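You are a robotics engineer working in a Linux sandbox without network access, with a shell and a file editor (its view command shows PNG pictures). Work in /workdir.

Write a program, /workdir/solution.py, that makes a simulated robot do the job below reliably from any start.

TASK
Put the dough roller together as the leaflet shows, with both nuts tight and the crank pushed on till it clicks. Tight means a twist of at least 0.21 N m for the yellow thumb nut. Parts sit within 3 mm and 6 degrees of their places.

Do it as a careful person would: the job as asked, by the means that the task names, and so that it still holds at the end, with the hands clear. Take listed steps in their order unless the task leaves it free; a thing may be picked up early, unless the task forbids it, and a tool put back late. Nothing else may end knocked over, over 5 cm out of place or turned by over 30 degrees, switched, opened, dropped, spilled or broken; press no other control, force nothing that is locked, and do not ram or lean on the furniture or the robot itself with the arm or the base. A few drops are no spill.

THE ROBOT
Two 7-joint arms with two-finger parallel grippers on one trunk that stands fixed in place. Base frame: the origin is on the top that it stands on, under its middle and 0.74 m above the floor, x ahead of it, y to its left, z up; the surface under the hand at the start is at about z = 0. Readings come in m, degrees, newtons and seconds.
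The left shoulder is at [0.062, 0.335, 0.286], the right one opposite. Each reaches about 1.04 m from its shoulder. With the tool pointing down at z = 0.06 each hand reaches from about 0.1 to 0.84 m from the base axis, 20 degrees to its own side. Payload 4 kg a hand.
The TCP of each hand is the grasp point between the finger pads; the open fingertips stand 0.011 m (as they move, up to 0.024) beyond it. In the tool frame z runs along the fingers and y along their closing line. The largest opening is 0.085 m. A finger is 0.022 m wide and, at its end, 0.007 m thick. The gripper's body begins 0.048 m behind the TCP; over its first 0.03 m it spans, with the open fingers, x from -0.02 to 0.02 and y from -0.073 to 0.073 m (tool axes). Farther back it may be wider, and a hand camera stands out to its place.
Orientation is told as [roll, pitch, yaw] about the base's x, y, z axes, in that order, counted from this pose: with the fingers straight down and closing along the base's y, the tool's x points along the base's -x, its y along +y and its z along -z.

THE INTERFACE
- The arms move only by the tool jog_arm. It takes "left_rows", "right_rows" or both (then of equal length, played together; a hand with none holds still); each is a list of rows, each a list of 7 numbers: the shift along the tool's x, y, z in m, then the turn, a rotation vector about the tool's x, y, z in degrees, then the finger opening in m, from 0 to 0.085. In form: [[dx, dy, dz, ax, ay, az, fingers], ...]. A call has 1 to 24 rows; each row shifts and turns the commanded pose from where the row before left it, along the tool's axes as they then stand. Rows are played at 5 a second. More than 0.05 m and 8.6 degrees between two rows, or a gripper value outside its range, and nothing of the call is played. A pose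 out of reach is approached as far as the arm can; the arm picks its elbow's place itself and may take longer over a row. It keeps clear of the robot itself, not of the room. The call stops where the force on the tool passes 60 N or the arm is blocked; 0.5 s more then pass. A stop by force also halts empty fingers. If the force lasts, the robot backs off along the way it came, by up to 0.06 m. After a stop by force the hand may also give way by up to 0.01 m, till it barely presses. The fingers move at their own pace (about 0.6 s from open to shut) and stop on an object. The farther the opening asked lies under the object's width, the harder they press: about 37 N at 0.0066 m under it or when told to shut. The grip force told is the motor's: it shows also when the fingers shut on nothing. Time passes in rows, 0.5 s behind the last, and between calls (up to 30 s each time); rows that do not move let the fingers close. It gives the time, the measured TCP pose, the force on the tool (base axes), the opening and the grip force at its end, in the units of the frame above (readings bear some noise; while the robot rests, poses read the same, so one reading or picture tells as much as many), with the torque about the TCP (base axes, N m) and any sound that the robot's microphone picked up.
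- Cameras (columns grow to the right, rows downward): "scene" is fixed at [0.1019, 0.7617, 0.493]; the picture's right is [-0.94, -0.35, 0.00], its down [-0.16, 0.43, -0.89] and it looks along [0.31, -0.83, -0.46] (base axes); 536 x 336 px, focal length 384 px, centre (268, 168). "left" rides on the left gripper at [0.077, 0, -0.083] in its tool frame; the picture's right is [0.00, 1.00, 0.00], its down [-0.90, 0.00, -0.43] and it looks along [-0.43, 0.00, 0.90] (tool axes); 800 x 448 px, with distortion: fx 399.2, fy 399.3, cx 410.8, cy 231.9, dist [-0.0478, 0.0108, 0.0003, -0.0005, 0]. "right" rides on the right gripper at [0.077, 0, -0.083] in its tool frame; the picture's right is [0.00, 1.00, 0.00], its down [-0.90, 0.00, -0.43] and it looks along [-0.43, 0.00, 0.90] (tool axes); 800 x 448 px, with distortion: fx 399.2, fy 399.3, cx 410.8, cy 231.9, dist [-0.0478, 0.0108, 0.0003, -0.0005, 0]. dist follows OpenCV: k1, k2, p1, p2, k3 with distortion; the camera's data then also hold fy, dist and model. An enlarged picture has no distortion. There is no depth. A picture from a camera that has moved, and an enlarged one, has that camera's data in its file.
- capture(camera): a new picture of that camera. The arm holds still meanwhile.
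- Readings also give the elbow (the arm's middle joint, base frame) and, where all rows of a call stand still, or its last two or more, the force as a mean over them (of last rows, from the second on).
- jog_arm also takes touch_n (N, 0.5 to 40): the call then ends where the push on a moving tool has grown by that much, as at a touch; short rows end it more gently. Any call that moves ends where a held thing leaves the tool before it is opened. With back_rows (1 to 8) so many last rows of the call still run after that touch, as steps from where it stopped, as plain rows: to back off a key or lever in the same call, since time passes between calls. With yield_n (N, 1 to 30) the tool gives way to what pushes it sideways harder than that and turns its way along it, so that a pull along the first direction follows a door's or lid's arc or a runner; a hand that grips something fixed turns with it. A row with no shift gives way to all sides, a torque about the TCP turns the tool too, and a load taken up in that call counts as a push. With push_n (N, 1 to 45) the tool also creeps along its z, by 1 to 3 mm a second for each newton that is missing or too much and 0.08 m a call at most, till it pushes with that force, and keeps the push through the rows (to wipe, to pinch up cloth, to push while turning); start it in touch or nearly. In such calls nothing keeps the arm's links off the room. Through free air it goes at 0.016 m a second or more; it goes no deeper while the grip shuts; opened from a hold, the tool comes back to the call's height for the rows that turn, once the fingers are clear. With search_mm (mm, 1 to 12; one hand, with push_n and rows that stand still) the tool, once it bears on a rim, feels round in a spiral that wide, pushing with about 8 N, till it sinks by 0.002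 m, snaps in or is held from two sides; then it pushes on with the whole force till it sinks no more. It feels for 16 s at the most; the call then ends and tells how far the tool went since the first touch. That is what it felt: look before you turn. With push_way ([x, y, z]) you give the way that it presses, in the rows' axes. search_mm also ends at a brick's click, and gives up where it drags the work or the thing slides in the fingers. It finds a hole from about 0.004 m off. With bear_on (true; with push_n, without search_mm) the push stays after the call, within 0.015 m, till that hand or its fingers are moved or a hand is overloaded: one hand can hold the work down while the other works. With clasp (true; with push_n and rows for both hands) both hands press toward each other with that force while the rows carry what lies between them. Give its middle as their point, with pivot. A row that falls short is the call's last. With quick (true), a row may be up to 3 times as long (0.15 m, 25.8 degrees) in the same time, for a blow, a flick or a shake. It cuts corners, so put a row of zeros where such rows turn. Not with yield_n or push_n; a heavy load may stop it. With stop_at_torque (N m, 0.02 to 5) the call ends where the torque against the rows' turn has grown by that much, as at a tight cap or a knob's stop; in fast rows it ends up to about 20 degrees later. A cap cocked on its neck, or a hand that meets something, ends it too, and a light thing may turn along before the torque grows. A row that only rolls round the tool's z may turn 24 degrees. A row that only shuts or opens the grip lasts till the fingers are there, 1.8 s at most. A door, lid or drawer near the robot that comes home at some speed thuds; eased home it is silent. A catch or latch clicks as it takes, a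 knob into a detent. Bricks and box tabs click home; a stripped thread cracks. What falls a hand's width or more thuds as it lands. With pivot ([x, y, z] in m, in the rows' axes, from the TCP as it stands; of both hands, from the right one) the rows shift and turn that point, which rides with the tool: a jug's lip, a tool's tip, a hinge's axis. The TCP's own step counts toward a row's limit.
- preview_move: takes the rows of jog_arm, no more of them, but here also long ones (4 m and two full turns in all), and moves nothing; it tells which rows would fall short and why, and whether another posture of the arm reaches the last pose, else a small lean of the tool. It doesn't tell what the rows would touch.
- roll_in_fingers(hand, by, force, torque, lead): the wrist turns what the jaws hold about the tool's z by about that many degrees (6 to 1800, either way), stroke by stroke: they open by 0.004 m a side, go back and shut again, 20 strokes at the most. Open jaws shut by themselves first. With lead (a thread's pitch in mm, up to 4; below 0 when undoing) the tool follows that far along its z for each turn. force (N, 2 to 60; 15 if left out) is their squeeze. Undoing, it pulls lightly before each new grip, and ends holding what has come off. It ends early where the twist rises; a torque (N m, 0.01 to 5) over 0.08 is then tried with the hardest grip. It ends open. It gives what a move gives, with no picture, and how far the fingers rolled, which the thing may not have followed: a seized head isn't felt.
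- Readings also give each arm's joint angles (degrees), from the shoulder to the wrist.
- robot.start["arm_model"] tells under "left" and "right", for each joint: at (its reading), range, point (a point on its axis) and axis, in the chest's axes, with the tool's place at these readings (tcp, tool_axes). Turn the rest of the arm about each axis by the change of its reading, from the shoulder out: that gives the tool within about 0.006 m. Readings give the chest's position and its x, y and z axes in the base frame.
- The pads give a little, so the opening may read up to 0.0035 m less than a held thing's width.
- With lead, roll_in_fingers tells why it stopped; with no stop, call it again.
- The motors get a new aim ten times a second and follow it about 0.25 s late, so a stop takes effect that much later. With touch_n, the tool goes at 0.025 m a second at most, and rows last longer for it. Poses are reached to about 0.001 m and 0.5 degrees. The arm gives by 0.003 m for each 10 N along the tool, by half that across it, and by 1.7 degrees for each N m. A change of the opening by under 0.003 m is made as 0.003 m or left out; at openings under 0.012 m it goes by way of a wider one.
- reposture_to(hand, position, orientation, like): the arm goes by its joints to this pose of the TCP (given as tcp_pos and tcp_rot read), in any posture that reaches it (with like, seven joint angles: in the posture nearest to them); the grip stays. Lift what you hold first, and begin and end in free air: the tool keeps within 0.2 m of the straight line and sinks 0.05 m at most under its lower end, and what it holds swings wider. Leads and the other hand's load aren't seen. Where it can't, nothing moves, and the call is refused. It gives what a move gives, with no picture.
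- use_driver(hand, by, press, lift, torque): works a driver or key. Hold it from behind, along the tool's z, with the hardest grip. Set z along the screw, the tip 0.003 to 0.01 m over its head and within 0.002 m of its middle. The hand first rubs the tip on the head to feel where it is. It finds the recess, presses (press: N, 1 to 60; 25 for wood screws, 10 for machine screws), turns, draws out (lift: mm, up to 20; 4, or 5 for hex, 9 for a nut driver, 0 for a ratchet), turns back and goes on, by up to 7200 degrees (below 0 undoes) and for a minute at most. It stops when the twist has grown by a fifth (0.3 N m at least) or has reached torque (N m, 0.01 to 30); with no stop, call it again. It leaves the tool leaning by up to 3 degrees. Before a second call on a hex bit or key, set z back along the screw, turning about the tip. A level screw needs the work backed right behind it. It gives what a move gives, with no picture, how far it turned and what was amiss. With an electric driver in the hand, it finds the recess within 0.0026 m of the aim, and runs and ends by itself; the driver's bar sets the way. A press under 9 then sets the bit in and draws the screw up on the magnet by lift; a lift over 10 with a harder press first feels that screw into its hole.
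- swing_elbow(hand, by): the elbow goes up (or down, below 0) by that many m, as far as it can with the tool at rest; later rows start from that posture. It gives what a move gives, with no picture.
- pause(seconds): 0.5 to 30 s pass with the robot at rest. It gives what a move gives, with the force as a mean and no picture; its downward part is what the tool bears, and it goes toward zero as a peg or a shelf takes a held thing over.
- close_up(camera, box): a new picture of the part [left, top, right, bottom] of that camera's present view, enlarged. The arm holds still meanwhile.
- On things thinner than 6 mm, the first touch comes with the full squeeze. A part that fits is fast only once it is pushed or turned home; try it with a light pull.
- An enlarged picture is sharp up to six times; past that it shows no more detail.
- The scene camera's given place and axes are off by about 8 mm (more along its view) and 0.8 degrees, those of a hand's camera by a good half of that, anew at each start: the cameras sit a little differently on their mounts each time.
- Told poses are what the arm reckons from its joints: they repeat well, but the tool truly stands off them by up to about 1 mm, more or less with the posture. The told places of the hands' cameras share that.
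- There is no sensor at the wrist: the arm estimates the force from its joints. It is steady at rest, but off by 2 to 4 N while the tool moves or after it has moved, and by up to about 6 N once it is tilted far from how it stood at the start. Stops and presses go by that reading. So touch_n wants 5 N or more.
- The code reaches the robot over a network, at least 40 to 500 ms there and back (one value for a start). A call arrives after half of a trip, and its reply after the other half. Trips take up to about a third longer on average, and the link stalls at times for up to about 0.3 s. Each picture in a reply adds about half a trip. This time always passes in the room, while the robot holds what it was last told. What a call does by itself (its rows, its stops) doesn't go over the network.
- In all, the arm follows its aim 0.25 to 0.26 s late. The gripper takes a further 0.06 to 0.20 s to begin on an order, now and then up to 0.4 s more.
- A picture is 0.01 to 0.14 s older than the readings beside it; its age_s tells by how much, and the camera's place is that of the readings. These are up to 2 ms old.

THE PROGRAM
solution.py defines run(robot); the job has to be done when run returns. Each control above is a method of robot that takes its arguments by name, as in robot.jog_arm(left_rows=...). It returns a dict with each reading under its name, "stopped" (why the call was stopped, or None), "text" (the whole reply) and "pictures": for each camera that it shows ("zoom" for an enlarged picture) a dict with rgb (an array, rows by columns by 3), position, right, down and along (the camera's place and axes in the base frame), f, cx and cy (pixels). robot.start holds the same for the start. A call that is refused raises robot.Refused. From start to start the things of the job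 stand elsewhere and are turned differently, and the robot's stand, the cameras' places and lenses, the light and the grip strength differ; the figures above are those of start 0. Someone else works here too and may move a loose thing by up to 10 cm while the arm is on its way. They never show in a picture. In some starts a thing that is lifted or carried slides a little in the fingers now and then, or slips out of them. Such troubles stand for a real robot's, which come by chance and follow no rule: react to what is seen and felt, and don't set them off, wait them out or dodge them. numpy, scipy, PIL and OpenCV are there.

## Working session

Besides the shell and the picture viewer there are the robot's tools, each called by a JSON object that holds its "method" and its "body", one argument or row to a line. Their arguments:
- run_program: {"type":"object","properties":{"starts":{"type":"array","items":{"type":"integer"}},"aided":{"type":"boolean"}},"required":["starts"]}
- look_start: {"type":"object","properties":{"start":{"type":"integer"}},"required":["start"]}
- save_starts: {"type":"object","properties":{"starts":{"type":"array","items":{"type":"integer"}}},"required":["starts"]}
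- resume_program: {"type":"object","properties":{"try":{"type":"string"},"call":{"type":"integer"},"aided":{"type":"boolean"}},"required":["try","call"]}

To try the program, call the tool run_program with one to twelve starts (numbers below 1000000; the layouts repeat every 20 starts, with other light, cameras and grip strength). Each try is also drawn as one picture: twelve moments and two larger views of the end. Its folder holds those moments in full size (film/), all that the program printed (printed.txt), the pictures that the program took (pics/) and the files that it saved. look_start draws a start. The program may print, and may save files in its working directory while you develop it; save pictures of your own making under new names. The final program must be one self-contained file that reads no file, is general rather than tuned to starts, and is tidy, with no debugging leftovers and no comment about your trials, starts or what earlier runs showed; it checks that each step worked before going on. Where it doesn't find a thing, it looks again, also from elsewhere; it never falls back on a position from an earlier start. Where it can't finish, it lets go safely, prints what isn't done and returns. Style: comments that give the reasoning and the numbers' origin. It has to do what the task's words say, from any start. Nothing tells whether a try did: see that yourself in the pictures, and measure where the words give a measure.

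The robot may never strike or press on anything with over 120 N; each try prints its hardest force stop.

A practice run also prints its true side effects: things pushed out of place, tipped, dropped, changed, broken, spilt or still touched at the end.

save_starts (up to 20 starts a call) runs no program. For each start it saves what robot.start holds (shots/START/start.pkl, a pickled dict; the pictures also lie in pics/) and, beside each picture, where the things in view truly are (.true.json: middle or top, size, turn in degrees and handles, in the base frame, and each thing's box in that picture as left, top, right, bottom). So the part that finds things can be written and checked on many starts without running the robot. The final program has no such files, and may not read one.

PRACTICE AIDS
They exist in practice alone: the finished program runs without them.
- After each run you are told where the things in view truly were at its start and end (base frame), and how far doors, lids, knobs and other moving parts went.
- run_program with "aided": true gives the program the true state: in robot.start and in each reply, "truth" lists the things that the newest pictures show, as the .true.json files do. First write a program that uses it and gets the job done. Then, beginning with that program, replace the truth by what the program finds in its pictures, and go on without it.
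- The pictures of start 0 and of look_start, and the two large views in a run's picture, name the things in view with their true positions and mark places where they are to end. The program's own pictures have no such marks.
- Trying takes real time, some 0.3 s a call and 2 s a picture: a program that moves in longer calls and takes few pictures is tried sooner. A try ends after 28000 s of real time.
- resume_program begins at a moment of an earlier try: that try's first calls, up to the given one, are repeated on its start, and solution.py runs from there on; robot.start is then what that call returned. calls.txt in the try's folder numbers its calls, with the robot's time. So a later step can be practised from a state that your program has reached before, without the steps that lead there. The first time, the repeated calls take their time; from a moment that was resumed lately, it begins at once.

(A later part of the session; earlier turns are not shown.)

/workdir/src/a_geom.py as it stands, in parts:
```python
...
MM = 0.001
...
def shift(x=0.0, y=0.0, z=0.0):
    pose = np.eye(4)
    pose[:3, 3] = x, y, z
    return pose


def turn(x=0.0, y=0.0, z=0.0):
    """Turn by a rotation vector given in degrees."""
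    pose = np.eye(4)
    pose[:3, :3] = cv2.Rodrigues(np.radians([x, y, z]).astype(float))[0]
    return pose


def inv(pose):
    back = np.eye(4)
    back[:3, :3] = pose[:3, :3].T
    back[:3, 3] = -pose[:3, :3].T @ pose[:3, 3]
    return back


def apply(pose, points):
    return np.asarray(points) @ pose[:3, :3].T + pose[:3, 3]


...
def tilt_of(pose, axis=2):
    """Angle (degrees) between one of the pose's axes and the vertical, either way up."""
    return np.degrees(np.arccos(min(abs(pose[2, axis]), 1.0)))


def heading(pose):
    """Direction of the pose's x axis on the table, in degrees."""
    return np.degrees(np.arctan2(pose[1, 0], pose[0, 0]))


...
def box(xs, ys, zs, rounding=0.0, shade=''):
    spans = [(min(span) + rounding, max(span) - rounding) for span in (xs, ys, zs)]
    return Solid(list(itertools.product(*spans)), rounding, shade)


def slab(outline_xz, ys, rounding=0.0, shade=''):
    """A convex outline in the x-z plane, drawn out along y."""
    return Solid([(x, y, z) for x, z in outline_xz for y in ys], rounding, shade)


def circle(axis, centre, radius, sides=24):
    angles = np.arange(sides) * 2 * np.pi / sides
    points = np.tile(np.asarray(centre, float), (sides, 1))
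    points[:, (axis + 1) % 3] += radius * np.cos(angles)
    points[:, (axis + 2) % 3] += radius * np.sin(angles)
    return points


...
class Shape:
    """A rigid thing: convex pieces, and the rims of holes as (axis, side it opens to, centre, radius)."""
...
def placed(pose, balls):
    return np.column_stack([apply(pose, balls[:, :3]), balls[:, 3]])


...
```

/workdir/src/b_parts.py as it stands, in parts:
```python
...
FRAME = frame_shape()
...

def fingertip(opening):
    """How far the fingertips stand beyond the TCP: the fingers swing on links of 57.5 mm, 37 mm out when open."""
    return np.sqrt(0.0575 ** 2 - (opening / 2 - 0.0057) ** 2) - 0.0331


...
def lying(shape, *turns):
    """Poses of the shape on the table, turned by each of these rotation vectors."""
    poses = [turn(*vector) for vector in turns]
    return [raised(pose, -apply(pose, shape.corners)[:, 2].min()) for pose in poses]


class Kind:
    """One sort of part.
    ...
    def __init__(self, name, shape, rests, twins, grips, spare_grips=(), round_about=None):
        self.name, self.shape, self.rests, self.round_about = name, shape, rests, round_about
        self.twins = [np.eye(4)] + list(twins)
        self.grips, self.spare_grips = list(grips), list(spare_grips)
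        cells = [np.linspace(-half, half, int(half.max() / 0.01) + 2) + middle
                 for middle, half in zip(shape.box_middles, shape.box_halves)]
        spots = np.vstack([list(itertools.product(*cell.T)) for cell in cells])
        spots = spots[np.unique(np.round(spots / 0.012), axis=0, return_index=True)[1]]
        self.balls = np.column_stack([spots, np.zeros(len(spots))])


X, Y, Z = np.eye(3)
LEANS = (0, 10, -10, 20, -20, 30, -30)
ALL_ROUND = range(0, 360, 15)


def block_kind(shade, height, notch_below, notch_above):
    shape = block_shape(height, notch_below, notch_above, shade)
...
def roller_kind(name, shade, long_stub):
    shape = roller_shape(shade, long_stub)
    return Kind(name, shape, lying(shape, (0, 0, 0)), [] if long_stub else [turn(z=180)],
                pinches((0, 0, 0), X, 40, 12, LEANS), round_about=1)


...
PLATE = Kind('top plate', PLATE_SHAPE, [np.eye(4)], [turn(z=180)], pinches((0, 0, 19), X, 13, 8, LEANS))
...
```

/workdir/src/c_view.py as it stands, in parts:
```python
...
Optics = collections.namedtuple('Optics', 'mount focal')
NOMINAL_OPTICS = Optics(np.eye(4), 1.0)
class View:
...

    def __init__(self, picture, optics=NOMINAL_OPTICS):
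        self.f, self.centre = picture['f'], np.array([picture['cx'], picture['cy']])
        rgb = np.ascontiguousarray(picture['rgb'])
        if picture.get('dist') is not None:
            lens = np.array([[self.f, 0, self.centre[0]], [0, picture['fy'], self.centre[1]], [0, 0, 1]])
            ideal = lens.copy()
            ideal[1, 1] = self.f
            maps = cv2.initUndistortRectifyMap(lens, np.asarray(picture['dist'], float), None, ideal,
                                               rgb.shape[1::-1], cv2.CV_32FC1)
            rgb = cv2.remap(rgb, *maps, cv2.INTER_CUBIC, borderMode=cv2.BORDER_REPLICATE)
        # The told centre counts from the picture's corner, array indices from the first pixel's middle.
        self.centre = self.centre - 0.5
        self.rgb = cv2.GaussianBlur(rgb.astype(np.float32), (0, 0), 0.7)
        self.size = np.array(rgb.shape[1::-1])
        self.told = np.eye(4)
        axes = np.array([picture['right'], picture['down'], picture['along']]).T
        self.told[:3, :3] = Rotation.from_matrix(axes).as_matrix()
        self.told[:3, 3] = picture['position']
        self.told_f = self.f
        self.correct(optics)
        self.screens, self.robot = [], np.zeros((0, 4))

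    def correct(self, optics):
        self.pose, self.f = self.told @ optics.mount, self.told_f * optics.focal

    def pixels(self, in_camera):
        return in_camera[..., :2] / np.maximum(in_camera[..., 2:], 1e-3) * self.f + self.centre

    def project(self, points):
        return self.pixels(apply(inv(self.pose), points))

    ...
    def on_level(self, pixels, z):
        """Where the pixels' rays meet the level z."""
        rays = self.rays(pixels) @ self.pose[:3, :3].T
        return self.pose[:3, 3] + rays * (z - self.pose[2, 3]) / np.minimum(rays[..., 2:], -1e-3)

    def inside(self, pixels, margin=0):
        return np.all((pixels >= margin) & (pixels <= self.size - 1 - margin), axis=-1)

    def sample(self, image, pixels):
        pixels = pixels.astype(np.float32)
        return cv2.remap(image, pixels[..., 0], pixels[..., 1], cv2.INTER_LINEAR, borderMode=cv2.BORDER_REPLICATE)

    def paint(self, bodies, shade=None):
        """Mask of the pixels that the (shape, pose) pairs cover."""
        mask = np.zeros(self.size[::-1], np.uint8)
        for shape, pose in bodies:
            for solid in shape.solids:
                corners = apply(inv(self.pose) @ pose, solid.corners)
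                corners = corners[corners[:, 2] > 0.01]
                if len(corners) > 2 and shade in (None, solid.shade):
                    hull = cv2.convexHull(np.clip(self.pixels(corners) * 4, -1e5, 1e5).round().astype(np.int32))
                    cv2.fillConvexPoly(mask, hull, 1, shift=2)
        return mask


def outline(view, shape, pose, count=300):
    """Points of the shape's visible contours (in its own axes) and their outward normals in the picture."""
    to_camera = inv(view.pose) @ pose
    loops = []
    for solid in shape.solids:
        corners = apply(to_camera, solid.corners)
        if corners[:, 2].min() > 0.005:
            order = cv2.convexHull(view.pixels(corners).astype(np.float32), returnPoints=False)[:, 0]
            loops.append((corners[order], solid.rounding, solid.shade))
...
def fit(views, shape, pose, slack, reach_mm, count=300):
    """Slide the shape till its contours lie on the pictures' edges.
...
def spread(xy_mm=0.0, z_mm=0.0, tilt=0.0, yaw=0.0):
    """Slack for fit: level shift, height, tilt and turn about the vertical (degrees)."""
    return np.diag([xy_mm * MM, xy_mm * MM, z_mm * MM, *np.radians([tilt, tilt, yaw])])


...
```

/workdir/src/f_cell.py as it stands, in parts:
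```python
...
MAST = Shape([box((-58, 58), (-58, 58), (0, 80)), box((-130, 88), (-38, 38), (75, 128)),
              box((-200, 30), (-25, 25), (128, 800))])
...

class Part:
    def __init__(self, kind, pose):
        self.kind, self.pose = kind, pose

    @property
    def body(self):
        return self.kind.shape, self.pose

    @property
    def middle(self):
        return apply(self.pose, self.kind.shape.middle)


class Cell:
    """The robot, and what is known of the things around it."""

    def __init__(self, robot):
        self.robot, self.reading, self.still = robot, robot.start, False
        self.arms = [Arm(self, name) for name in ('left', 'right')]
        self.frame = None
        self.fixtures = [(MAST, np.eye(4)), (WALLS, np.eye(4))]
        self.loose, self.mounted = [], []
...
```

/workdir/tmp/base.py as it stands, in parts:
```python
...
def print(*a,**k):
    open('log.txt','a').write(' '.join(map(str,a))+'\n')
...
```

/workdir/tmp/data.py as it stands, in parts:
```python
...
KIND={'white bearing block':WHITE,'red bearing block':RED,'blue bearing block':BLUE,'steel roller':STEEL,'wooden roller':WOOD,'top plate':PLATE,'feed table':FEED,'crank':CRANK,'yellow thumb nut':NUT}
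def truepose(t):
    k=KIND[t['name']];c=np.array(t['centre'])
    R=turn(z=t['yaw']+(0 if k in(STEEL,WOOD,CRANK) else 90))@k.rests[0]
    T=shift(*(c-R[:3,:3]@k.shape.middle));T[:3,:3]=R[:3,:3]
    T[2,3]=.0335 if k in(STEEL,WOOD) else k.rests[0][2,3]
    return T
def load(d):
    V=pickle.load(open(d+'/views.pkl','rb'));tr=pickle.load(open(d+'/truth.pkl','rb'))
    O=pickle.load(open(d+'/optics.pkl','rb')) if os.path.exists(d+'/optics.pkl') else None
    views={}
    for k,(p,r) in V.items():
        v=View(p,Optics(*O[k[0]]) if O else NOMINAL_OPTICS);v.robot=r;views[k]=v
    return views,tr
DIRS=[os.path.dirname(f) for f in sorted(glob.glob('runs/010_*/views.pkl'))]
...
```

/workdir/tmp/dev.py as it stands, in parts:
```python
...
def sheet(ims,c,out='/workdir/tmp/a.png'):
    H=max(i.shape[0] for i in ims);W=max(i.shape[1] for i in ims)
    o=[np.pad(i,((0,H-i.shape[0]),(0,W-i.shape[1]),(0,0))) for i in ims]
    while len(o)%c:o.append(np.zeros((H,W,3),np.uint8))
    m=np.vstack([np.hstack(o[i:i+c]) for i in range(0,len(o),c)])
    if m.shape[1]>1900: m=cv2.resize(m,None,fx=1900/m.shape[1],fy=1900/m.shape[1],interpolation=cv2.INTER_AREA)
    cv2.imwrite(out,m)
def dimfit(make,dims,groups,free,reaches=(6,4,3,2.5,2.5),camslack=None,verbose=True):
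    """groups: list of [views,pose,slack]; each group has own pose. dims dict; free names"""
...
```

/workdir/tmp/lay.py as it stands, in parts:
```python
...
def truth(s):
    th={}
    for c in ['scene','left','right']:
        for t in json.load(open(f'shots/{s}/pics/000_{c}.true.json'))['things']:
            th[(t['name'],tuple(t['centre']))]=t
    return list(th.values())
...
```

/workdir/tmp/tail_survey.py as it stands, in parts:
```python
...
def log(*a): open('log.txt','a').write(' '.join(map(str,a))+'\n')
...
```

```bash
cd /workdir && cat > tmp/t6.py <<'E'
from data import *
S=collections.defaultdict(list);Q=collections.defaultdict(list)
def feats(rgb):
    l=np.log(rgb+8);return np.stack([l[...,0]-l[...,1],l[...,2]-l[...,1],l.mean(-1)],-1)
for d in DIRS:
    views,tr=load(d)
    F=[np.array(t['centre']) for t in tr if 'frame' in t['name']][0]*[1,1,0]
    parts=[(KIND[t['name']],truepose(t)) for t in tr if t['name'] in KIND]
    for k,v in views.items():
        if k[1] not in('s0','s1','s3','s4'):continue
        f=feats(v.rgb);px=np.stack(np.meshgrid(np.arange(800),np.arange(448)),-1)
        P=v.on_level(px,0);rob=np.zeros((448,800),np.uint8)
        for b in placed(inv(v.pose),v.robot):
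            if b[2]>b[3]: p=v.pixels(b[:3]);cv2.circle(rob,(int(p[0]),int(p[1])),int(v.f*(b[3]+.005)/b[2]*1.15),1,-1)
        on=(P[...,0]>-.05)&(P[...,0]<.7)&(np.abs(P[...,1])<.55)&(rob==0)
        ref=np.median(f[on],0);S['ref'].append(ref[None])
        fr=v.paint([(FRAME,shift(*F))],'green')
        allp=v.paint([(FRAME,shift(*F))]+[(kk.shape,T) for kk,T in parts])
        L=[t for t in tr if t['name']=='leaflet'][0]['centre'];R=[t for t in tr if t['name']=='roller rest'][0]['centre']
        tab=on&(cv2.dilate(allp,np.ones((9,9)))==0)&(P[...,0]<L[0]-.12)&(np.hypot(P[...,0]-R[0],P[...,1]-R[1])>.14)&(np.hypot(P[...,0],P[...,1])>.2)&(np.hypot(P[...,0]-.06,np.abs(P[...,1])-.33)>.12)
        S['table'].append((f[tab]-ref)[::20]);S['green'].append((f[(cv2.erode(fr,np.ones((3,3)))>0)&(rob==0)]-ref)[::5])
        for kk,T in parts:
            v.screens=[(FRAME,shift(*F))]
            T2,q=fit([v],kk.shape,T,spread(2,.3,.1,3),4)
            m=v.paint([(kk.shape,T2)])
            if m.sum()<50 or (m&(rob|fr)).sum()>.05*m.sum() or not v.inside(v.project(apply(T2,kk.shape.corners))).all():continue
            Q[kk.name].append([q,*(inv(T)@T2)[:3,3]*1000])
            for sh in set(kk.shape.shades):
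                m=v.paint([(kk.shape,T2)],sh)
                if kk is PLATE and sh=='steel':m&=1-v.paint([(kk.shape,T2)],'dark')
                m=cv2.erode(m,np.ones((3,3)))>0
                S[kk.name+' '+sh].append(f[m]-ref)
for k,x in S.items():
    x=np.vstack(x);print(f'{k:22}',*[np.percentile(x[:,i],[.5,5,50,95,99.5]).round(2) for i in range(3)])
for k,x in Q.items():x=np.array(x);print(k,len(x),'q',np.percentile(x[:,0],[0,10,50]).round(2),x[:,1:].mean(0).round(1),x[:,1:].std(0).round(1))
im=np.zeros((900,900,3),np.uint8)
cols={'table':(40,80,140),'green':(0,160,0),'red block red':(0,0,255),'blue block blue':(255,80,0),'thumb nut yellow':(0,255,255),'wooden roller wood':(0,150,255),'white block white':(255,255,255),'top plate steel':(160,160,160),'crank dark':(255,0,255),'feed table white':(200,255,200)}
im2=im.copy()
for k,c in cols.items():
    x=np.vstack(S[k]);x=x[np.random.permutation(len(x))[:12000 if k=='table' else 4000]]
    p=np.clip((450+x*[300,-300,0]).astype(int),0,899);im[p[:,1],p[:,0]]=c
    p=np.clip(np.c_[450+(x[:,0]-x[:,1])*200,450-x[:,2]*250].astype(int),0,899);im2[p[:,1],p[:,0]]=c
for i in(im,im2):i[450,::5]=i[::5,450]=128
sheet([im,im2],2)
E
python3 tmp/t6.py
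```

```text
ref                    [0.14 0.17 0.2  0.26 0.28] [-0.26 -0.25 -0.21 -0.13 -0.12] [4.31 4.33 4.57 4.79 4.83]
table                  [-0.1  -0.05  0.01  0.06  0.08] [-0.13 -0.09 -0.01  0.06  0.09] [-0.62 -0.36 -0.01  0.21  0.35]
green                  [-0.96 -0.85 -0.57 -0.41 -0.2 ] [-0.1  -0.04  0.07  0.12  0.14] [-1.12 -0.88  0.05  0.34  0.44]
blue block blue        [-0.76 -0.66 -0.5  -0.19 -0.06] [0.25 0.43 0.62 0.72 0.82] [-1.38 -1.06 -0.01  0.34  0.45]
wooden roller steel    [-0.21 -0.19 -0.13  0.02  0.08] [-0.29 -0.23  0.08  0.17  0.18] [-0.66 -0.39  0.32  0.73  0.86]
wooden roller wood     [-0.15 -0.06  0.02  0.11  0.15] [-0.44 -0.38 -0.24 -0.13  0.11] [-0.91 -0.32  0.39  0.67  0.78]
feed table white       [-0.26 -0.24 -0.19 -0.15 -0.08] [0.   0.06 0.12 0.21 0.23] [-0.27  0.23  0.79  0.94  0.97]
crank steel            [-0.24 -0.22 -0.19  0.01  0.06] [-0.09 -0.03  0.14  0.19  0.21] [-2.   -0.91 -0.14  0.63  0.86]
crank dark             [-0.23 -0.21 -0.17 -0.06 -0.01] [0.   0.06 0.16 0.2  0.22] [-1.21 -1.01 -0.7   0.19  0.7 ]
thumb nut yellow       [-0.23 -0.11  0.    0.1   0.25] [-1.79 -1.45 -0.92 -0.25 -0.12] [-1.29 -0.72  0.25  0.69  0.78]
white block white      [-0.23 -0.21 -0.18 -0.09 -0.04] [-0.03  0.    0.1   0.16  0.2 ] [-0.57 -0.33  0.62  0.89  0.99]
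red block red          [0.31 0.48 0.82 1.1  1.33] [-0.27 -0.19  0.01  0.12  0.16] [-1.64 -1.29 -0.47  0.12  0.3 ]
steel roller steel     [-0.23 -0.21 -0.17  0.05  0.11] [-0.29 -0.17  0.1   0.18  0.22] [-0.81 -0.36  0.2   0.9   1.17]
top plate steel        [-0.24 -0.24 -0.2  -0.17 -0.08] [0.07 0.12 0.17 0.22 0.23] [-0.53  0.29  0.75  0.98  1.17]
top plate dark         [-0.24 -0.22 -0.2  -0.17 -0.13] [0.08 0.13 0.18 0.2  0.22] [-1.28 -1.09 -0.44  0.5   0.59]
blue block 69 q [0.6  0.76 0.86] [-0.2  0.  -0. ] [0.9 1.  0. ]
wooden roller 23 q [0.41 0.47 0.64] [ 0.4 -0.3 -0.1] [0.7 1.  0. ]
feed table 32 q [0.67 0.72 0.77] [ 0.2  0.1 -0. ] [0.8 1.  0. ]
crank 25 q [0.42 0.55 0.62] [-0.  -0.6  0.6] [0.  1.1 0.9]
thumb nut 65 q [0.54 0.59 0.66] [-0.2 -0.2 -0. ] [1.1 0.9 0. ]
white block 77 q [0.51 0.6  0.69] [-0.2  0.1 -0. ] [1. 1. 0.]
red block 59 q [0.65 0.73 0.83] [-0.1  0.1 -0. ] [0.9 1.  0. ]
steel roller 19 q [0.33 0.46 0.53] [ 0.3 -0.5 -0. ] [0.7 0.7 0. ]
top plate 25 q [0.36 0.71 0.85] [-0.2  0.1  0.1] [1.2 0.7 0. ]
```

View /workdir/tmp/a.png

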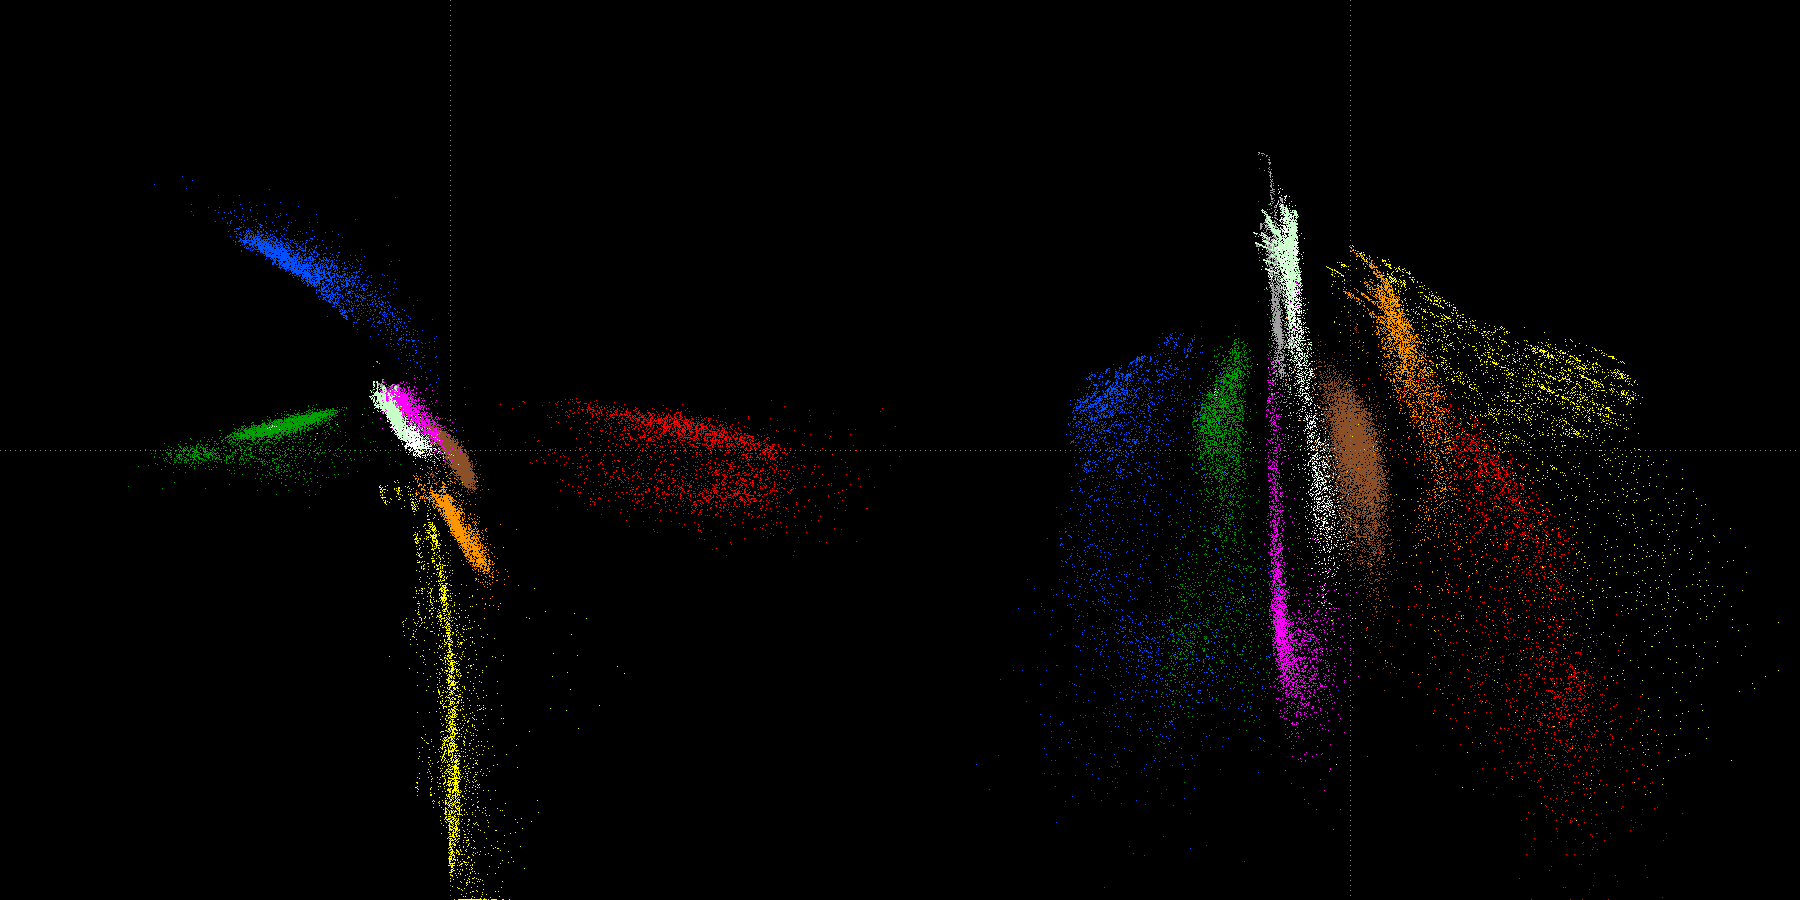

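```bash
cd /workdir && cat > tmp/t7.py <<'E'
from data import *
def feats(rgb):
    l=np.log(rgb+8);return np.stack([l[...,0]-l[...,1],l[...,2]-l[...,1]],-1)
ims=[]
for d in DIRS:
    views,tr=load(d);L=[t for t in tr if t['name']=='leaflet'][0]
    g=np.stack(np.meshgrid(np.arange(.85,-.2,-.0025),np.arange(.8,-.8,-.0025),[0],indexing='ij'),-1)[:,:,0]
    acc=np.zeros(g.shape);
    for k in [('left','s1'),('right','s1'),('left','s0'),('right','s0')]:
        v=views[k];p=v.project(g);ok=v.inside(p)&((g[...,1]>0)==(k[0]=='left'))&((g[...,0]>.25)==(k[1]=='s0'));acc[ok]=v.sample(v.rgb,p)[ok]
    im=acc.astype(np.uint8)[:,:,::-1].copy()
    for y in(-.665,.6):im[::4,int((.8-y)/.0025)]=(0,255,0)
    for x in(.76,-.076):im[int((.85-x)/.0025),::4]=(0,255,0)
    ims.append(im)
    def leaf(lean=36,hw=210,h=325,z0=2):
        return Shape([slab([(0,z0),(h*np.sin(np.radians(lean)),z0+h*np.cos(np.radians(lean))),(h*np.sin(np.radians(lean))+1,z0+h*np.cos(np.radians(lean))-1),(1,z0-1)],(-hw,hw))])
    V=[views[k] for k in views if k[1] in('s0','s3','leaf')]
    T=shift(*L['centre'][:2])@turn(z=L['yaw']+90)@shift(-.096)
    T2,q=fit(V,leaf(),T,spread(5,0,0,1),12);G=[[V,T2,spread(2,0,0,.5)]]
    dimfit(leaf,dict(lean=36,hw=210,h=325,z0=2),G,['lean','hw','z0'],(14,10,8,6,4,3,3));print((inv(T)@G[0][1])[:3,3]*1000)
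    print({h:np.round([np.median(feats(v.rgb)[50:280].reshape(-1,2),0) for k,v in views.items() if k[0]==h and k[1] in('s0','s1','s4','c0','c3')],2).tolist() for h in('left',)})
sheet(ims,3)
E
python3 tmp/t7.py 2>&1 | head -14
```

```text
{'lean': (33.6, 0.14), 'hw': (208.9, 0.12), 'z0': (5.11, 0.21)} q [0.53 0.62 0.56 0.54 0.6 ]
[0.163 4.401 0.   ]
{'left': [[0.25, -0.23999999463558197], [0.25999999046325684, -0.25], [0.25, -0.23999999463558197], [0.2199999988079071, -0.2199999988079071], [0.2199999988079071, -0.2199999988079071]]}
{'lean': (37.29, 0.18), 'hw': (210.33, 0.16), 'z0': (5.59, 0.28)} q [0.67 0.48 0.59 0.58 0.6 ]
[-0.996  2.217  0.   ]
{'left': [[0.20999999344348907, -0.23000000417232513], [0.2199999988079071, -0.2199999988079071], [0.20999999344348907, -0.1899999976158142], [0.18000000715255737, -0.18000000715255737], [0.1899999976158142, -0.18000000715255737]]}
{'lean': (36.34, 0.16), 'hw': (209.96, 0.14), 'z0': (5.17, 0.22)} q [0.68 0.55 0.58 0.49 0.52]
[-1.003  1.684  0.   ]
{'left': [[0.2800000011920929, -0.27000001072883606], [0.25999999046325684, -0.25], [0.27000001072883606, -0.25], [0.25999999046325684, -0.23999999463558197], [0.23000000417232513, -0.2199999988079071]]}
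{'lean': (33.59, 0.13), 'hw': (208.31, 0.11), 'z0': (5.6, 0.22)} q [0.54 0.54 0.51 0.53 0.59]
[ 0.637 -4.085  0.   ]
{'left': [[0.18000000715255737, -0.2199999988079071], [0.1899999976158142, -0.2199999988079071], [0.1899999976158142, -0.20000000298023224], [0.18000000715255737, -0.1899999976158142], [0.20000000298023224, -0.20000000298023224]]}
{'lean': (33.71, 0.18), 'hw': (208.88, 0.12), 'z0': (3.88, 0.28)} q [0.23 0.31 0.53 0.62 0.5 ]
[ 0.503 -3.031  0.   ]
```

```bash
cd /workdir && python3 tmp/t7.py >/dev/null 2>&1; echo done
```

```text
done
```

View /workdir/tmp/a.png

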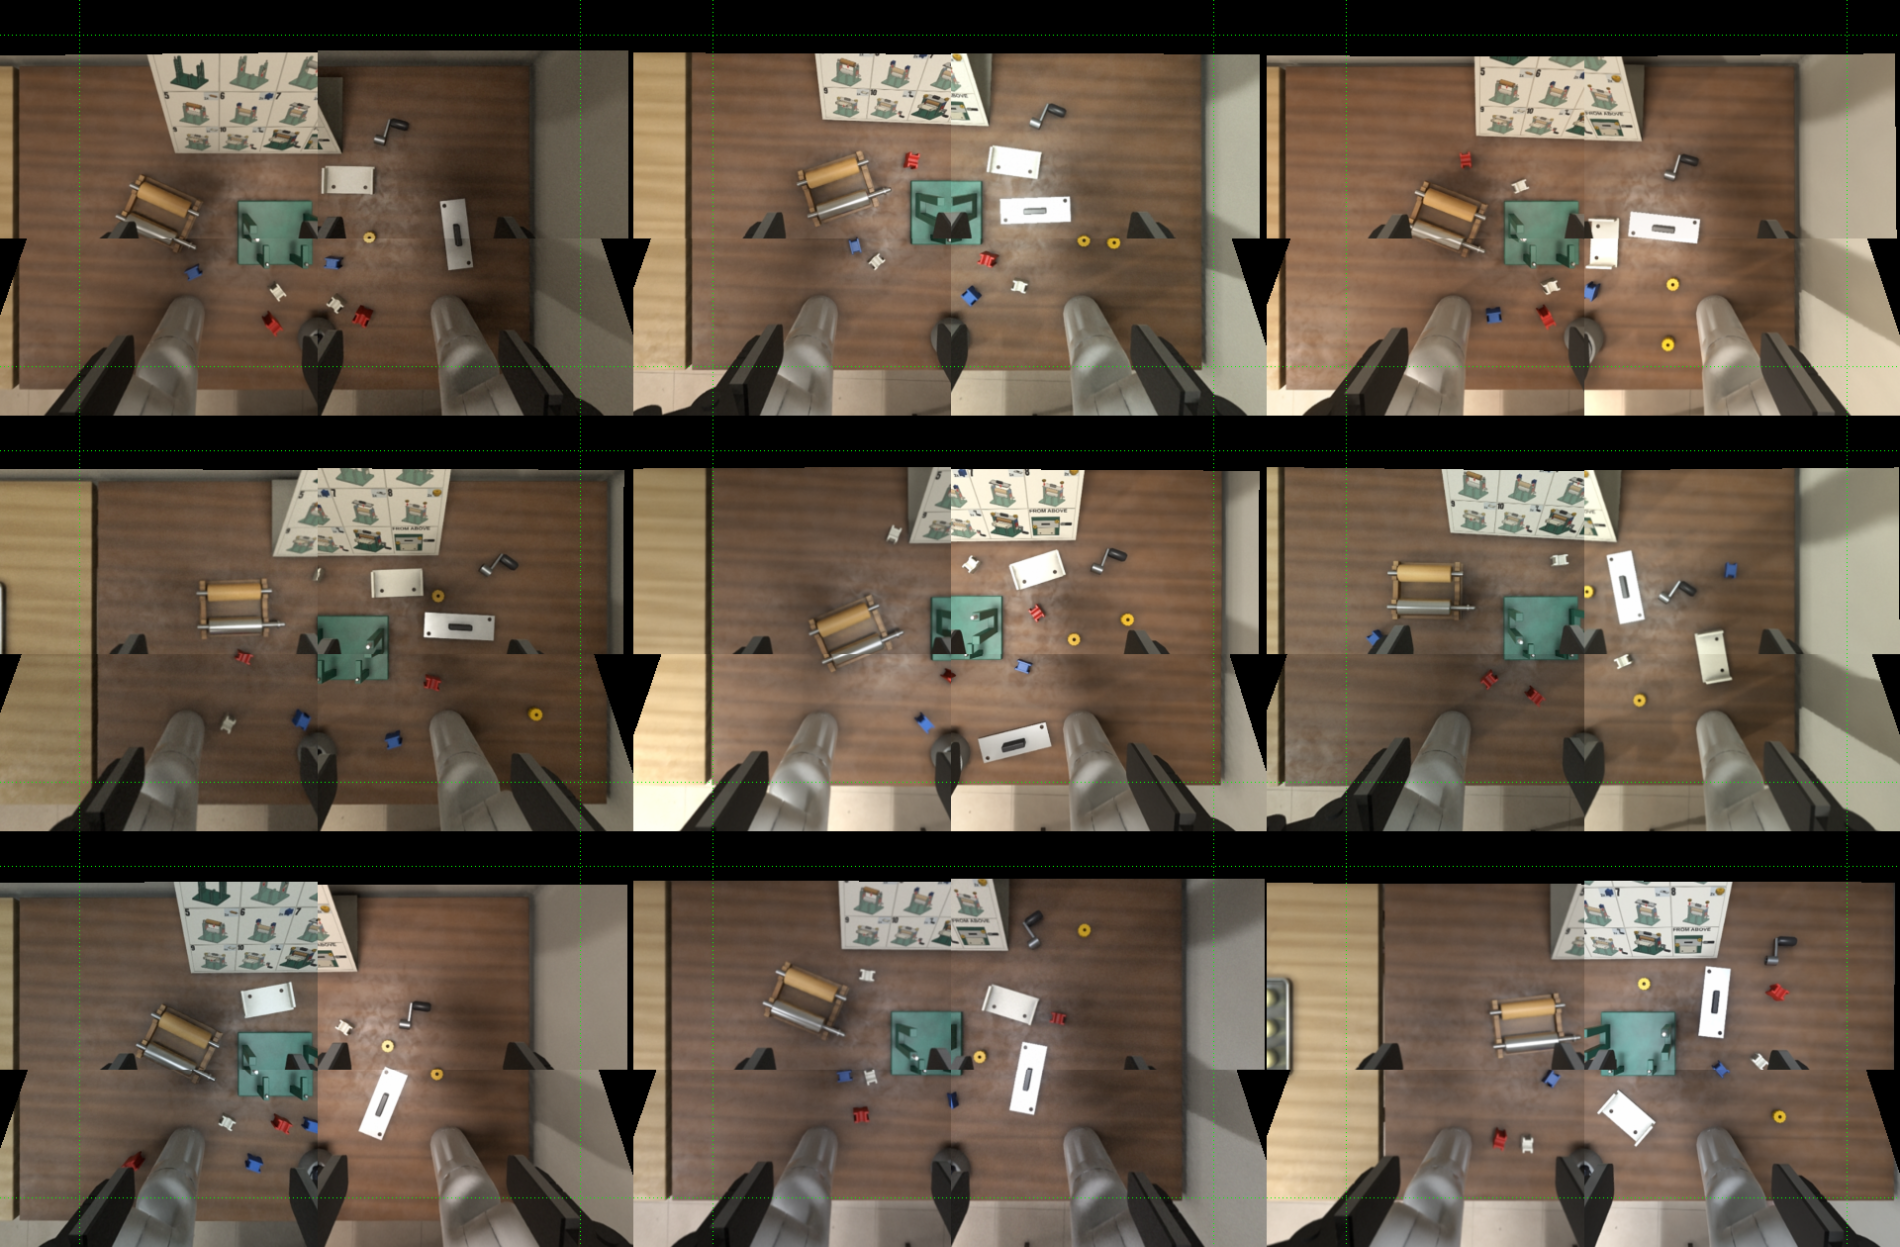

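```bash
cd /workdir
python3 - <<'E'
s=open('/workdir/src/c_view.py').read()
old=s[s.index("    def paint(self, bodies, shade=None):"):s.index("def outline(")]
new='''    def polygons(self, shape, pose):
        """The outline, in pixels, of each piece that lies before the camera, with its shade."""
        to_camera = inv(self.pose) @ pose
        for solid in shape.solids:
            corners = apply(to_camera, solid.corners)
            corners = corners[corners[:, 2] > 0.01]
            if len(corners) > 2:
                pixels = np.clip(self.pixels(corners), -2e4, 2e4).astype(np.float32)
                yield cv2.convexHull(pixels)[:, 0], solid.shade

    def paint(self, bodies):
        """Mask of the pixels that the (shape, pose) pairs cover."""
        return filled([polygon for body in bodies for polygon, _ in self.polygons(*body)], self.size)

    def paint_robot(self, margin):
        balls = placed(inv(self.pose), self.robot)
        mask = np.zeros(self.size[::-1], np.uint8)
        for ball in balls[balls[:, 2] > balls[:, 3]]:
            # Off the picture's middle a ball looks drawn out by the ratio of its distance to its depth.
            radius = self.f * (ball[3] + margin) * np.linalg.norm(ball[:3]) / ball[2] ** 2
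            cv2.circle(mask, self.pixels(ball[:3]).astype(int), int(radius), 1, -1)
        return mask


def filled(polygons, size):
    mask = np.zeros(size[::-1], np.uint8)
    for polygon in polygons:
        cv2.fillConvexPoly(mask, np.round(polygon * 4).astype(np.int32), 1, shift=2)
    return mask


'''
s=s.replace(old,new)
open('/workdir/src/c_view.py','w').write(s)

s=open('/workdir/src/b_parts.py').read()
s=s.replace('''    return Kind(name, shape, lying(shape, (0, 0, 0)), [] if long_stub else [turn(z=180)],''','''    return Kind(name, shape, [shift(z=REST_AXIS * MM), *lying(shape, (0, 0, 0))], [] if long_stub else [turn(z=180)],''')
s=s.replace('''

def fingertip(opening):''','''# The stand on which the rollers wait, 40 mm either side of its middle.
REST_AXIS = 33.5
ROLLER_REST = Shape([box((-70, 70), (side * 66, side * 85), (0, 22)) for side in (1, -1)]
                    + [box((side * 56, side * 70), (-85, 85), (0, 12)) for side in (1, -1)]
                    + [box((x - 14, x + 14), (y - 5, y + 5), (0, 36)) for x in (40, -40) for y in (75, -75)])
# The leaflet's stand is a wedge; its origin is the middle of the sheet's lower edge, and its z runs up the sheet.
LEAFLET_LEAN = 36
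LEAFLET = Shape([slab([(0, 0), (0, 326), (156, 112)], (-210, 210))])


def fingertip(opening):''')
s=s.replace('''        cells = [np.linspace''','''        # The shade that most of it has.
        self.shade = shape.shades[np.prod(shape.box_halves, axis=1).argmax()]
        cells = [np.linspace''')
s=s.replace('''X, Y, Z = np.eye(3)''','''class Part:
    def __init__(self, kind, pose):
        self.kind, self.pose = kind, pose

    @property
    def body(self):
        return self.kind.shape, self.pose

    @property
    def middle(self):
        return apply(self.pose, self.kind.shape.middle)


X, Y, Z = np.eye(3)''')
open('/workdir/src/b_parts.py','w').write(s)
s=open('/workdir/src/f_cell.py').read()
s=s.replace(s[s.index("class Part:"):s.index("class Cell:")],"")
open('/workdir/src/f_cell.py','w').write(s)
E
cat > src/e_find.py <<'E'


# ---------------------------------------------------------------- finding things by colour and outline

def hues(rgb):
    """Red and blue against green, as logarithms: shade cancels out, and a colour cast only shifts them."""
    logs = np.log(rgb + 8)
    return logs[..., [0, 2]] - logs[..., 1:2]


def table_hue(views):
    """The brown table fills most of the upper half of a picture from above."""
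    return np.median(np.vstack([hues(view.rgb[60:280:3, 100:700:3]).reshape(-1, 2) for view in views]), axis=0)


def colour_masks(view):
    """Which pixels have each shade. The limits lie in the gaps between the materials' hues, taken from the table's."""
    red, blue = np.moveaxis(hues(view.rgb) - view.table_hue, -1, 0)
    masks = {'green': (red < -0.32) & (blue < 0.22), 'blue': (blue > 0.3) & (red < -0.05),
             'red': (red > 0.28) & (blue > -0.35), 'yellow': (blue < -0.14) & (red + 0.45 * blue < -0.19),
             'table': (np.abs(red) < 0.12) & (np.abs(red + blue) < 0.09)}
    masks['yellow'] &= ~masks['green']
    masks['wood'] = (red + blue < -0.13) & (blue < -0.1) & ~masks['yellow'] & ~masks['green']
    masks['white'] = masks['steel'] = masks['dark'] = (red < -0.11) & (red > -0.32) & (blue > -0.06) & (blue < 0.3)
    return masks


def blobs(mask):
    """(area, middle pixel, mask) of each patch, the largest first."""
    mask = cv2.morphologyEx(mask.astype(np.uint8), cv2.MORPH_OPEN, np.ones((3, 3), np.uint8))
    mask = cv2.morphologyEx(mask, cv2.MORPH_CLOSE, np.ones((5, 5), np.uint8))
    _, labels, stats, middles = cv2.connectedComponentsWithStats(mask)
    for label in 1 + np.argsort(-stats[1:, cv2.CC_STAT_AREA]):
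        yield stats[label, cv2.CC_STAT_AREA], middles[label], labels == label


class Stencil:
    """A shape's silhouette and a thin ring round it, drawn coarsely, to be laid over a colour mask."""

    def __init__(self, view, shape, pose, scale, shades):
        polygons = list(view.polygons(shape, pose))
        self.corner = np.floor(np.min([polygon.min(0) for polygon, _ in polygons], axis=0) * scale) - 4
        size = (np.max([polygon.max(0) for polygon, _ in polygons], axis=0) * scale - self.corner + 5).astype(int)
        whole = filled([polygon * scale - self.corner for polygon, _ in polygons], size)
        self.inner = filled([polygon * scale - self.corner for polygon, shade in polygons if shade in shades], size)
        self.ring = cv2.dilate(whole, np.ones((7, 7), np.uint8)) - cv2.dilate(whole, np.ones((3, 3), np.uint8))


class Evidence:
    """Where one picture shows a shade, where it shows something else, and where it is blind."""

    def __init__(self, view, mask, blind, shades):
        self.view, self.shades = view, shades
        self.layers = np.dstack([mask & ~blind, ~blind]).astype(np.float32)
        self.mask = mask & ~blind

    def overlap(self, shape, poses, reach):
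        """Each pose slid level, by up to reach pixels, to where its silhouette covers the shade best: a list of
        (intersection over union, share in sight, pose)."""
        view = self.view
        depth = apply(inv(view.pose) @ poses[0], shape.middle)[2]
        # Some 50 cells across the shape are enough, and quick.
        scale = min(1.0, 25 * depth / (view.f * shape.radius))
        small = cv2.resize(self.layers, None, fx=scale, fy=scale, interpolation=cv2.INTER_AREA)
        reach, results = int(reach * scale), []
        for pose in poses:
            stencil = Stencil(view, shape, pose, scale, self.shades)
            cut = np.array([[1, 0, reach - stencil.corner[0]], [0, 1, reach - stencil.corner[1]]], np.float32)
            window = cv2.warpAffine(small, cut, np.add(stencil.inner.shape[::-1], 2 * reach), flags=cv2.INTER_NEAREST)
            hit, seen, spilt = (cv2.matchTemplate(np.ascontiguousarray(window[..., layer]), kernel.astype(np.float32), cv2.TM_CCORR)
                                for layer, kernel in ((0, stencil.inner), (1, stencil.inner), (0, stencil.ring)))
            area = max(float(stencil.inner.sum()), 1.0)
            # Hidden stretches count a little against a place, or a speck at the picture's rim would do.
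            score = hit / (seen + 2 * spilt + 0.2 * (area - seen))
            row, column = np.unravel_index(score.argmax(), score.shape)
            middle = apply(pose, shape.middle)
            moved = view.on_level(view.project(middle) + np.array([column - reach, row - reach]) / scale, middle[2])
            results.append((score[row, column], seen[row, column] / area, shift(*(moved - middle)) @ pose))
        return results


Sighting = collections.namedtuple('Sighting', 'score kind pose')


def place_of(evidence, kind, pixel, reach, rests):
    """The likeliest way for a part of this kind to lie at that pixel."""
    view, shape, trials = evidence.view, kind.shape, []
    for rest in rests:
        middle = apply(rest, shape.middle)
        spot = view.on_level(pixel, middle[2])
        poses = [shift(*spot[:2]) @ turn(z=yaw) @ shift(*-middle[:2]) @ rest for yaw in kind.headings(rest)]
        # The handiest rest is the one that parts are laid out in: the others must fit clearly better to be believed.
        favour = 1.0 if rest is kind.rests[0] else 0.9
        found = sorted(evidence.overlap(shape, poses, reach), key=lambda result: -result[0])
        trials += [(overlap, favour, pose) for overlap, _, pose in found[:4 if favour == 1 else 2]]
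    best, most = Sighting(0.0, kind, None), max(overlap for overlap, _, _ in trials)
    for overlap, favour, pose in trials:
        if overlap > max(0.3, most - 0.12):
            pose, quality = fit([view], shape, pose, spread(5, 0, 0, 8), 3 + 40 * shape.radius, 150)
            overlap, seen, _ = evidence.overlap(shape, [pose], 0)[0]
            best = max(best, Sighting(favour * overlap * np.sqrt(quality * seen), kind, pose), key=lambda s: s.score)
    return best


def sightings(view, kinds, on_table, near=None):
    """What the picture shows of these kinds on the table, or only within 0.15 m of a point on it."""
    masks, found = colour_masks(view), []
    blind = cv2.dilate(view.paint(view.screens), np.ones((5, 5), np.uint8)) | view.paint_robot(0.002) > 0
    for kind in kinds:
        shades = {shade for shade in masks if masks[shade] is masks[kind.shade]}
        evidence = Evidence(view, masks[kind.shade], blind, shades)
        for area, pixel, _ in blobs(evidence.mask):
            if area < 40:
                break
            spot = view.on_level(pixel, 0.015)
            size = view.f * kind.shape.radius / max(apply(inv(view.pose), spot)[2], 0.05)
            # A silhouette covers from an eighth to most of the circle round its shape; patches may run together.
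            if 0.2 < area / size ** 2 < 12 and on_table(spot) and (near is None or np.linalg.norm(spot - near) < 0.15):
                found.append(place_of(evidence, kind, pixel, max(0.5 * size, np.sqrt(area) - size), kind.rests))
    return [sighting for sighting in found if sighting.score > 0.25 and on_table(apply(sighting.pose, sighting.kind.shape.middle))]


def find_frame(view):
    """The frame is the largest green thing."""
    evidence = Evidence(view, colour_masks(view)['green'], view.paint_robot(0.008) > 0, {'green'})
    for area, pixel, _ in blobs(evidence.mask):
        if area > 3000:
            poses = [shift(*view.on_level(pixel, 0.03)[:2]) @ turn(z=yaw) for yaw in range(0, 360, 10)]
            for _ in range(2):
                poses = [pose for _, _, pose in sorted(evidence.overlap(FRAME, poses, 40), key=lambda r: -r[0])[:6]]
            pose, quality = max((fit([view], FRAME, pose, spread(10, 6, 0.6, 5), 12) for pose in poses), key=lambda r: r[1])
            return shift(*pose[:2, 3]) @ turn(z=heading(pose)) if quality > 0.45 else None
        break
    return None


def find_leaflet(view):
    """The leaflet is the large pale patch beyond the parts; its lower edge tells where it stands."""
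    mask = colour_masks(view)['white'] & (view.paint_robot(0.008) == 0)
    for area, _, patch in blobs(mask):
        if area < 4000:
            break
        columns = np.flatnonzero(patch.any(0))
        lowest = patch.shape[0] - 1 - patch[::-1, columns].argmax(0)
        edge = view.on_level(np.column_stack([columns, lowest]), 0.003)[:, :2]
        # The longest straight stretch of the patch's near rim, tried for every degree of heading.
        best = None
        for yaw in range(-30, 31):
            local = edge @ turn(z=yaw)[:2, :2]
            on_line = local[np.abs(local[:, 0] - np.percentile(local[:, 0], 5)) < 0.004]
            if best is None or len(on_line) > len(best[1]):
                best = yaw, on_line
        yaw, line = best
        if 0.36 < np.ptp(line[:, 1]) < 0.47:
            pose = turn(z=yaw) @ shift(line[:, 0].mean(), (line[:, 1].min() + line[:, 1].max()) / 2, 0.003)
            return pose @ turn(y=LEAFLET_LEAN)
    return None


def table_limits(views):
    """(lowest, highest) x and y of the table's top, as far as the pictures show it."""
    xs, ys = np.arange(-0.2, 0.9, 0.005), np.arange(-0.9, 0.9, 0.005)
    grid = np.stack(np.meshgrid(xs, ys, [0.0], indexing='ij'), -1)[:, :, 0]
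    brown = np.zeros(grid.shape[:2], bool)
    for view in views:
        pixels = view.project(grid)
        mask = colour_masks(view)['table'] & (view.paint_robot(0.002) == 0)
        brown |= view.inside(pixels) & (view.sample(mask.astype(np.float32), pixels) > 0.5)
    # Opening with a 35 mm square drops specks and stripes of like colour; the table is the largest patch left.
    _, _, top = next(blobs(cv2.morphologyEx(brown.astype(np.uint8), cv2.MORPH_OPEN, np.ones((7, 7), np.uint8))))
    rows, columns = xs[top.sum(1) > 30], ys[top.sum(0) > 30]
    return np.array([[rows[0], columns[0]], [rows[-1], columns[-1]]])
E
python3 - <<'E'
s=open('/workdir/src/b_parts.py').read()
s=s.replace('''        self.balls = np.column_stack([spots, np.zeros(len(spots))])
''','''        self.balls = np.column_stack([spots, np.zeros(len(spots))])

    def headings(self, rest):
        """The turns about the vertical worth trying for a part that lies so; long parts need finer steps."""
        upright = tilt_of(rest) < 1
        if upright and self.round_about == 2:
            return [0]
        return range(0, 180 if upright and len(self.twins) > 1 else 360, 15 if self.shape.radius < 0.06 else 8)
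''')
open('/workdir/src/b_parts.py','w').write(s)
s=open('/workdir/src/c_view.py').read()
s=s.replace("def __init__(self, picture, optics=NOMINAL_OPTICS):\n","def __init__(self, picture, optics=NOMINAL_OPTICS, table_hue=None):\n        self.table_hue = table_hue\n")
open('/workdir/src/c_view.py','w').write(s)
E
cat > tmp/t8.py <<'E'
from data import *
MAST_=(MAST,np.eye(4))
for d in DIRS:
    views,tr=load(d);T={t['name']:t for t in tr}
    for h in('left','right'):
        hue=table_hue([views[h,'s0'],views[h,'s1']])
        for k,v in views.items():
            if k[0]==h:v.table_hue=hue
    out=[]
    for k in [('left','s3'),('right','s3'),('left','s0'),('right','s0')]:
        v=views[k];o=Optics(inv(v.told)@v.pose,v.f/v.told_f);v.correct(NOMINAL_OPTICS)
        F=find_frame(v);v.correct(o);L=find_leaflet(v)
        out.append((None if F is None else [*((F[:2,3]-T['dough roller frame']['centre'][:2])*1000).round().tolist(),round(heading(F))], None if L is None else [*((apply(L@turn(y=-36),[.096,0,0])[:2]-T['leaflet']['centre'][:2])*1000).round().tolist(),round(heading(L)-90-T['leaflet']['yaw'])]))
    print(d[-2:],out,(table_limits([v for k,v in views.items() if k[1] in('s0','s1')])-T['dough roller frame']['centre'][:2]).ravel())
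E
time python3 tmp/t8.py
```

```text
23 [(None, None), (None, None), (None, [1.0, -1.0, 0]), (None, None)] [-0.165 -0.63   0.42   0.64 ]
25 [(None, None), (None, None), (None, None), (None, [-1.0, -4.0, 0])] [-0.17  -0.645  0.4    0.185]
27 [(None, [-0.0, 2.0, 0]), (None, None), (None, None), (None, None)] [ 0.025 -0.64   0.415  0.17 ]
31 [(None, None), (None, None), (None, None), (None, None)] [-0.03  -0.64   0.42   0.645]
34 [(None, None), (None, None), (None, None), (None, [1.0, 18.0, 0])] [-0.125 -0.645  0.395  0.35 ]
36 [(None, None), (None, None), (None, None), (None, [-1.0, -15.0, 0])] [-0.195 -0.64   0.4    0.525]
37 [(None, None), (None, None), (None, None), (None, None)] [-0.365 -0.645  0.42   0.64 ]
39 [(None, None), (None, None), (None, None), (None, None)] [-0.205 -0.645  0.415  0.18 ]
41 [(None, None), (None, None), (None, [1.0, 23.0, 0]), ([-4.0, -6.0, 0], None)] [-0.21  -0.145  0.4    0.645]
real	0m2.454s
user	0m2.745s
sys	0m0.243s
```

```bash
cd /workdir && cat > tmp/t9.py <<'E'
from data import *
COL=dict(table=(30,60,100),green=(0,160,0),blue=(255,60,0),red=(0,0,255),yellow=(0,255,255),wood=(0,140,255),white=(255,255,255))
def maskim(v):
    m=colour_masks(v);im=np.zeros((448,800,3),np.uint8)
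    for k,c in COL.items():im[m[k]]=c
    im[v.paint_robot(.002)>0]//=3
    return im
if __name__=='__main__':
  ims=[]
  for d in DIRS[:3]+DIRS[-1:]:
    views,tr=load(d)
    for h in('left','right'):
        hue=table_hue([views[h,'s0'],views[h,'s1']])
        for k,v in views.items():
            if k[0]==h:v.table_hue=hue
    ims+=[maskim(views[k]) for k in [('left','s3'),('left','s1'),('right','s0')]]
  sheet(ims,3)
E
python3 tmp/t9.py
```

```text
(no output)
```

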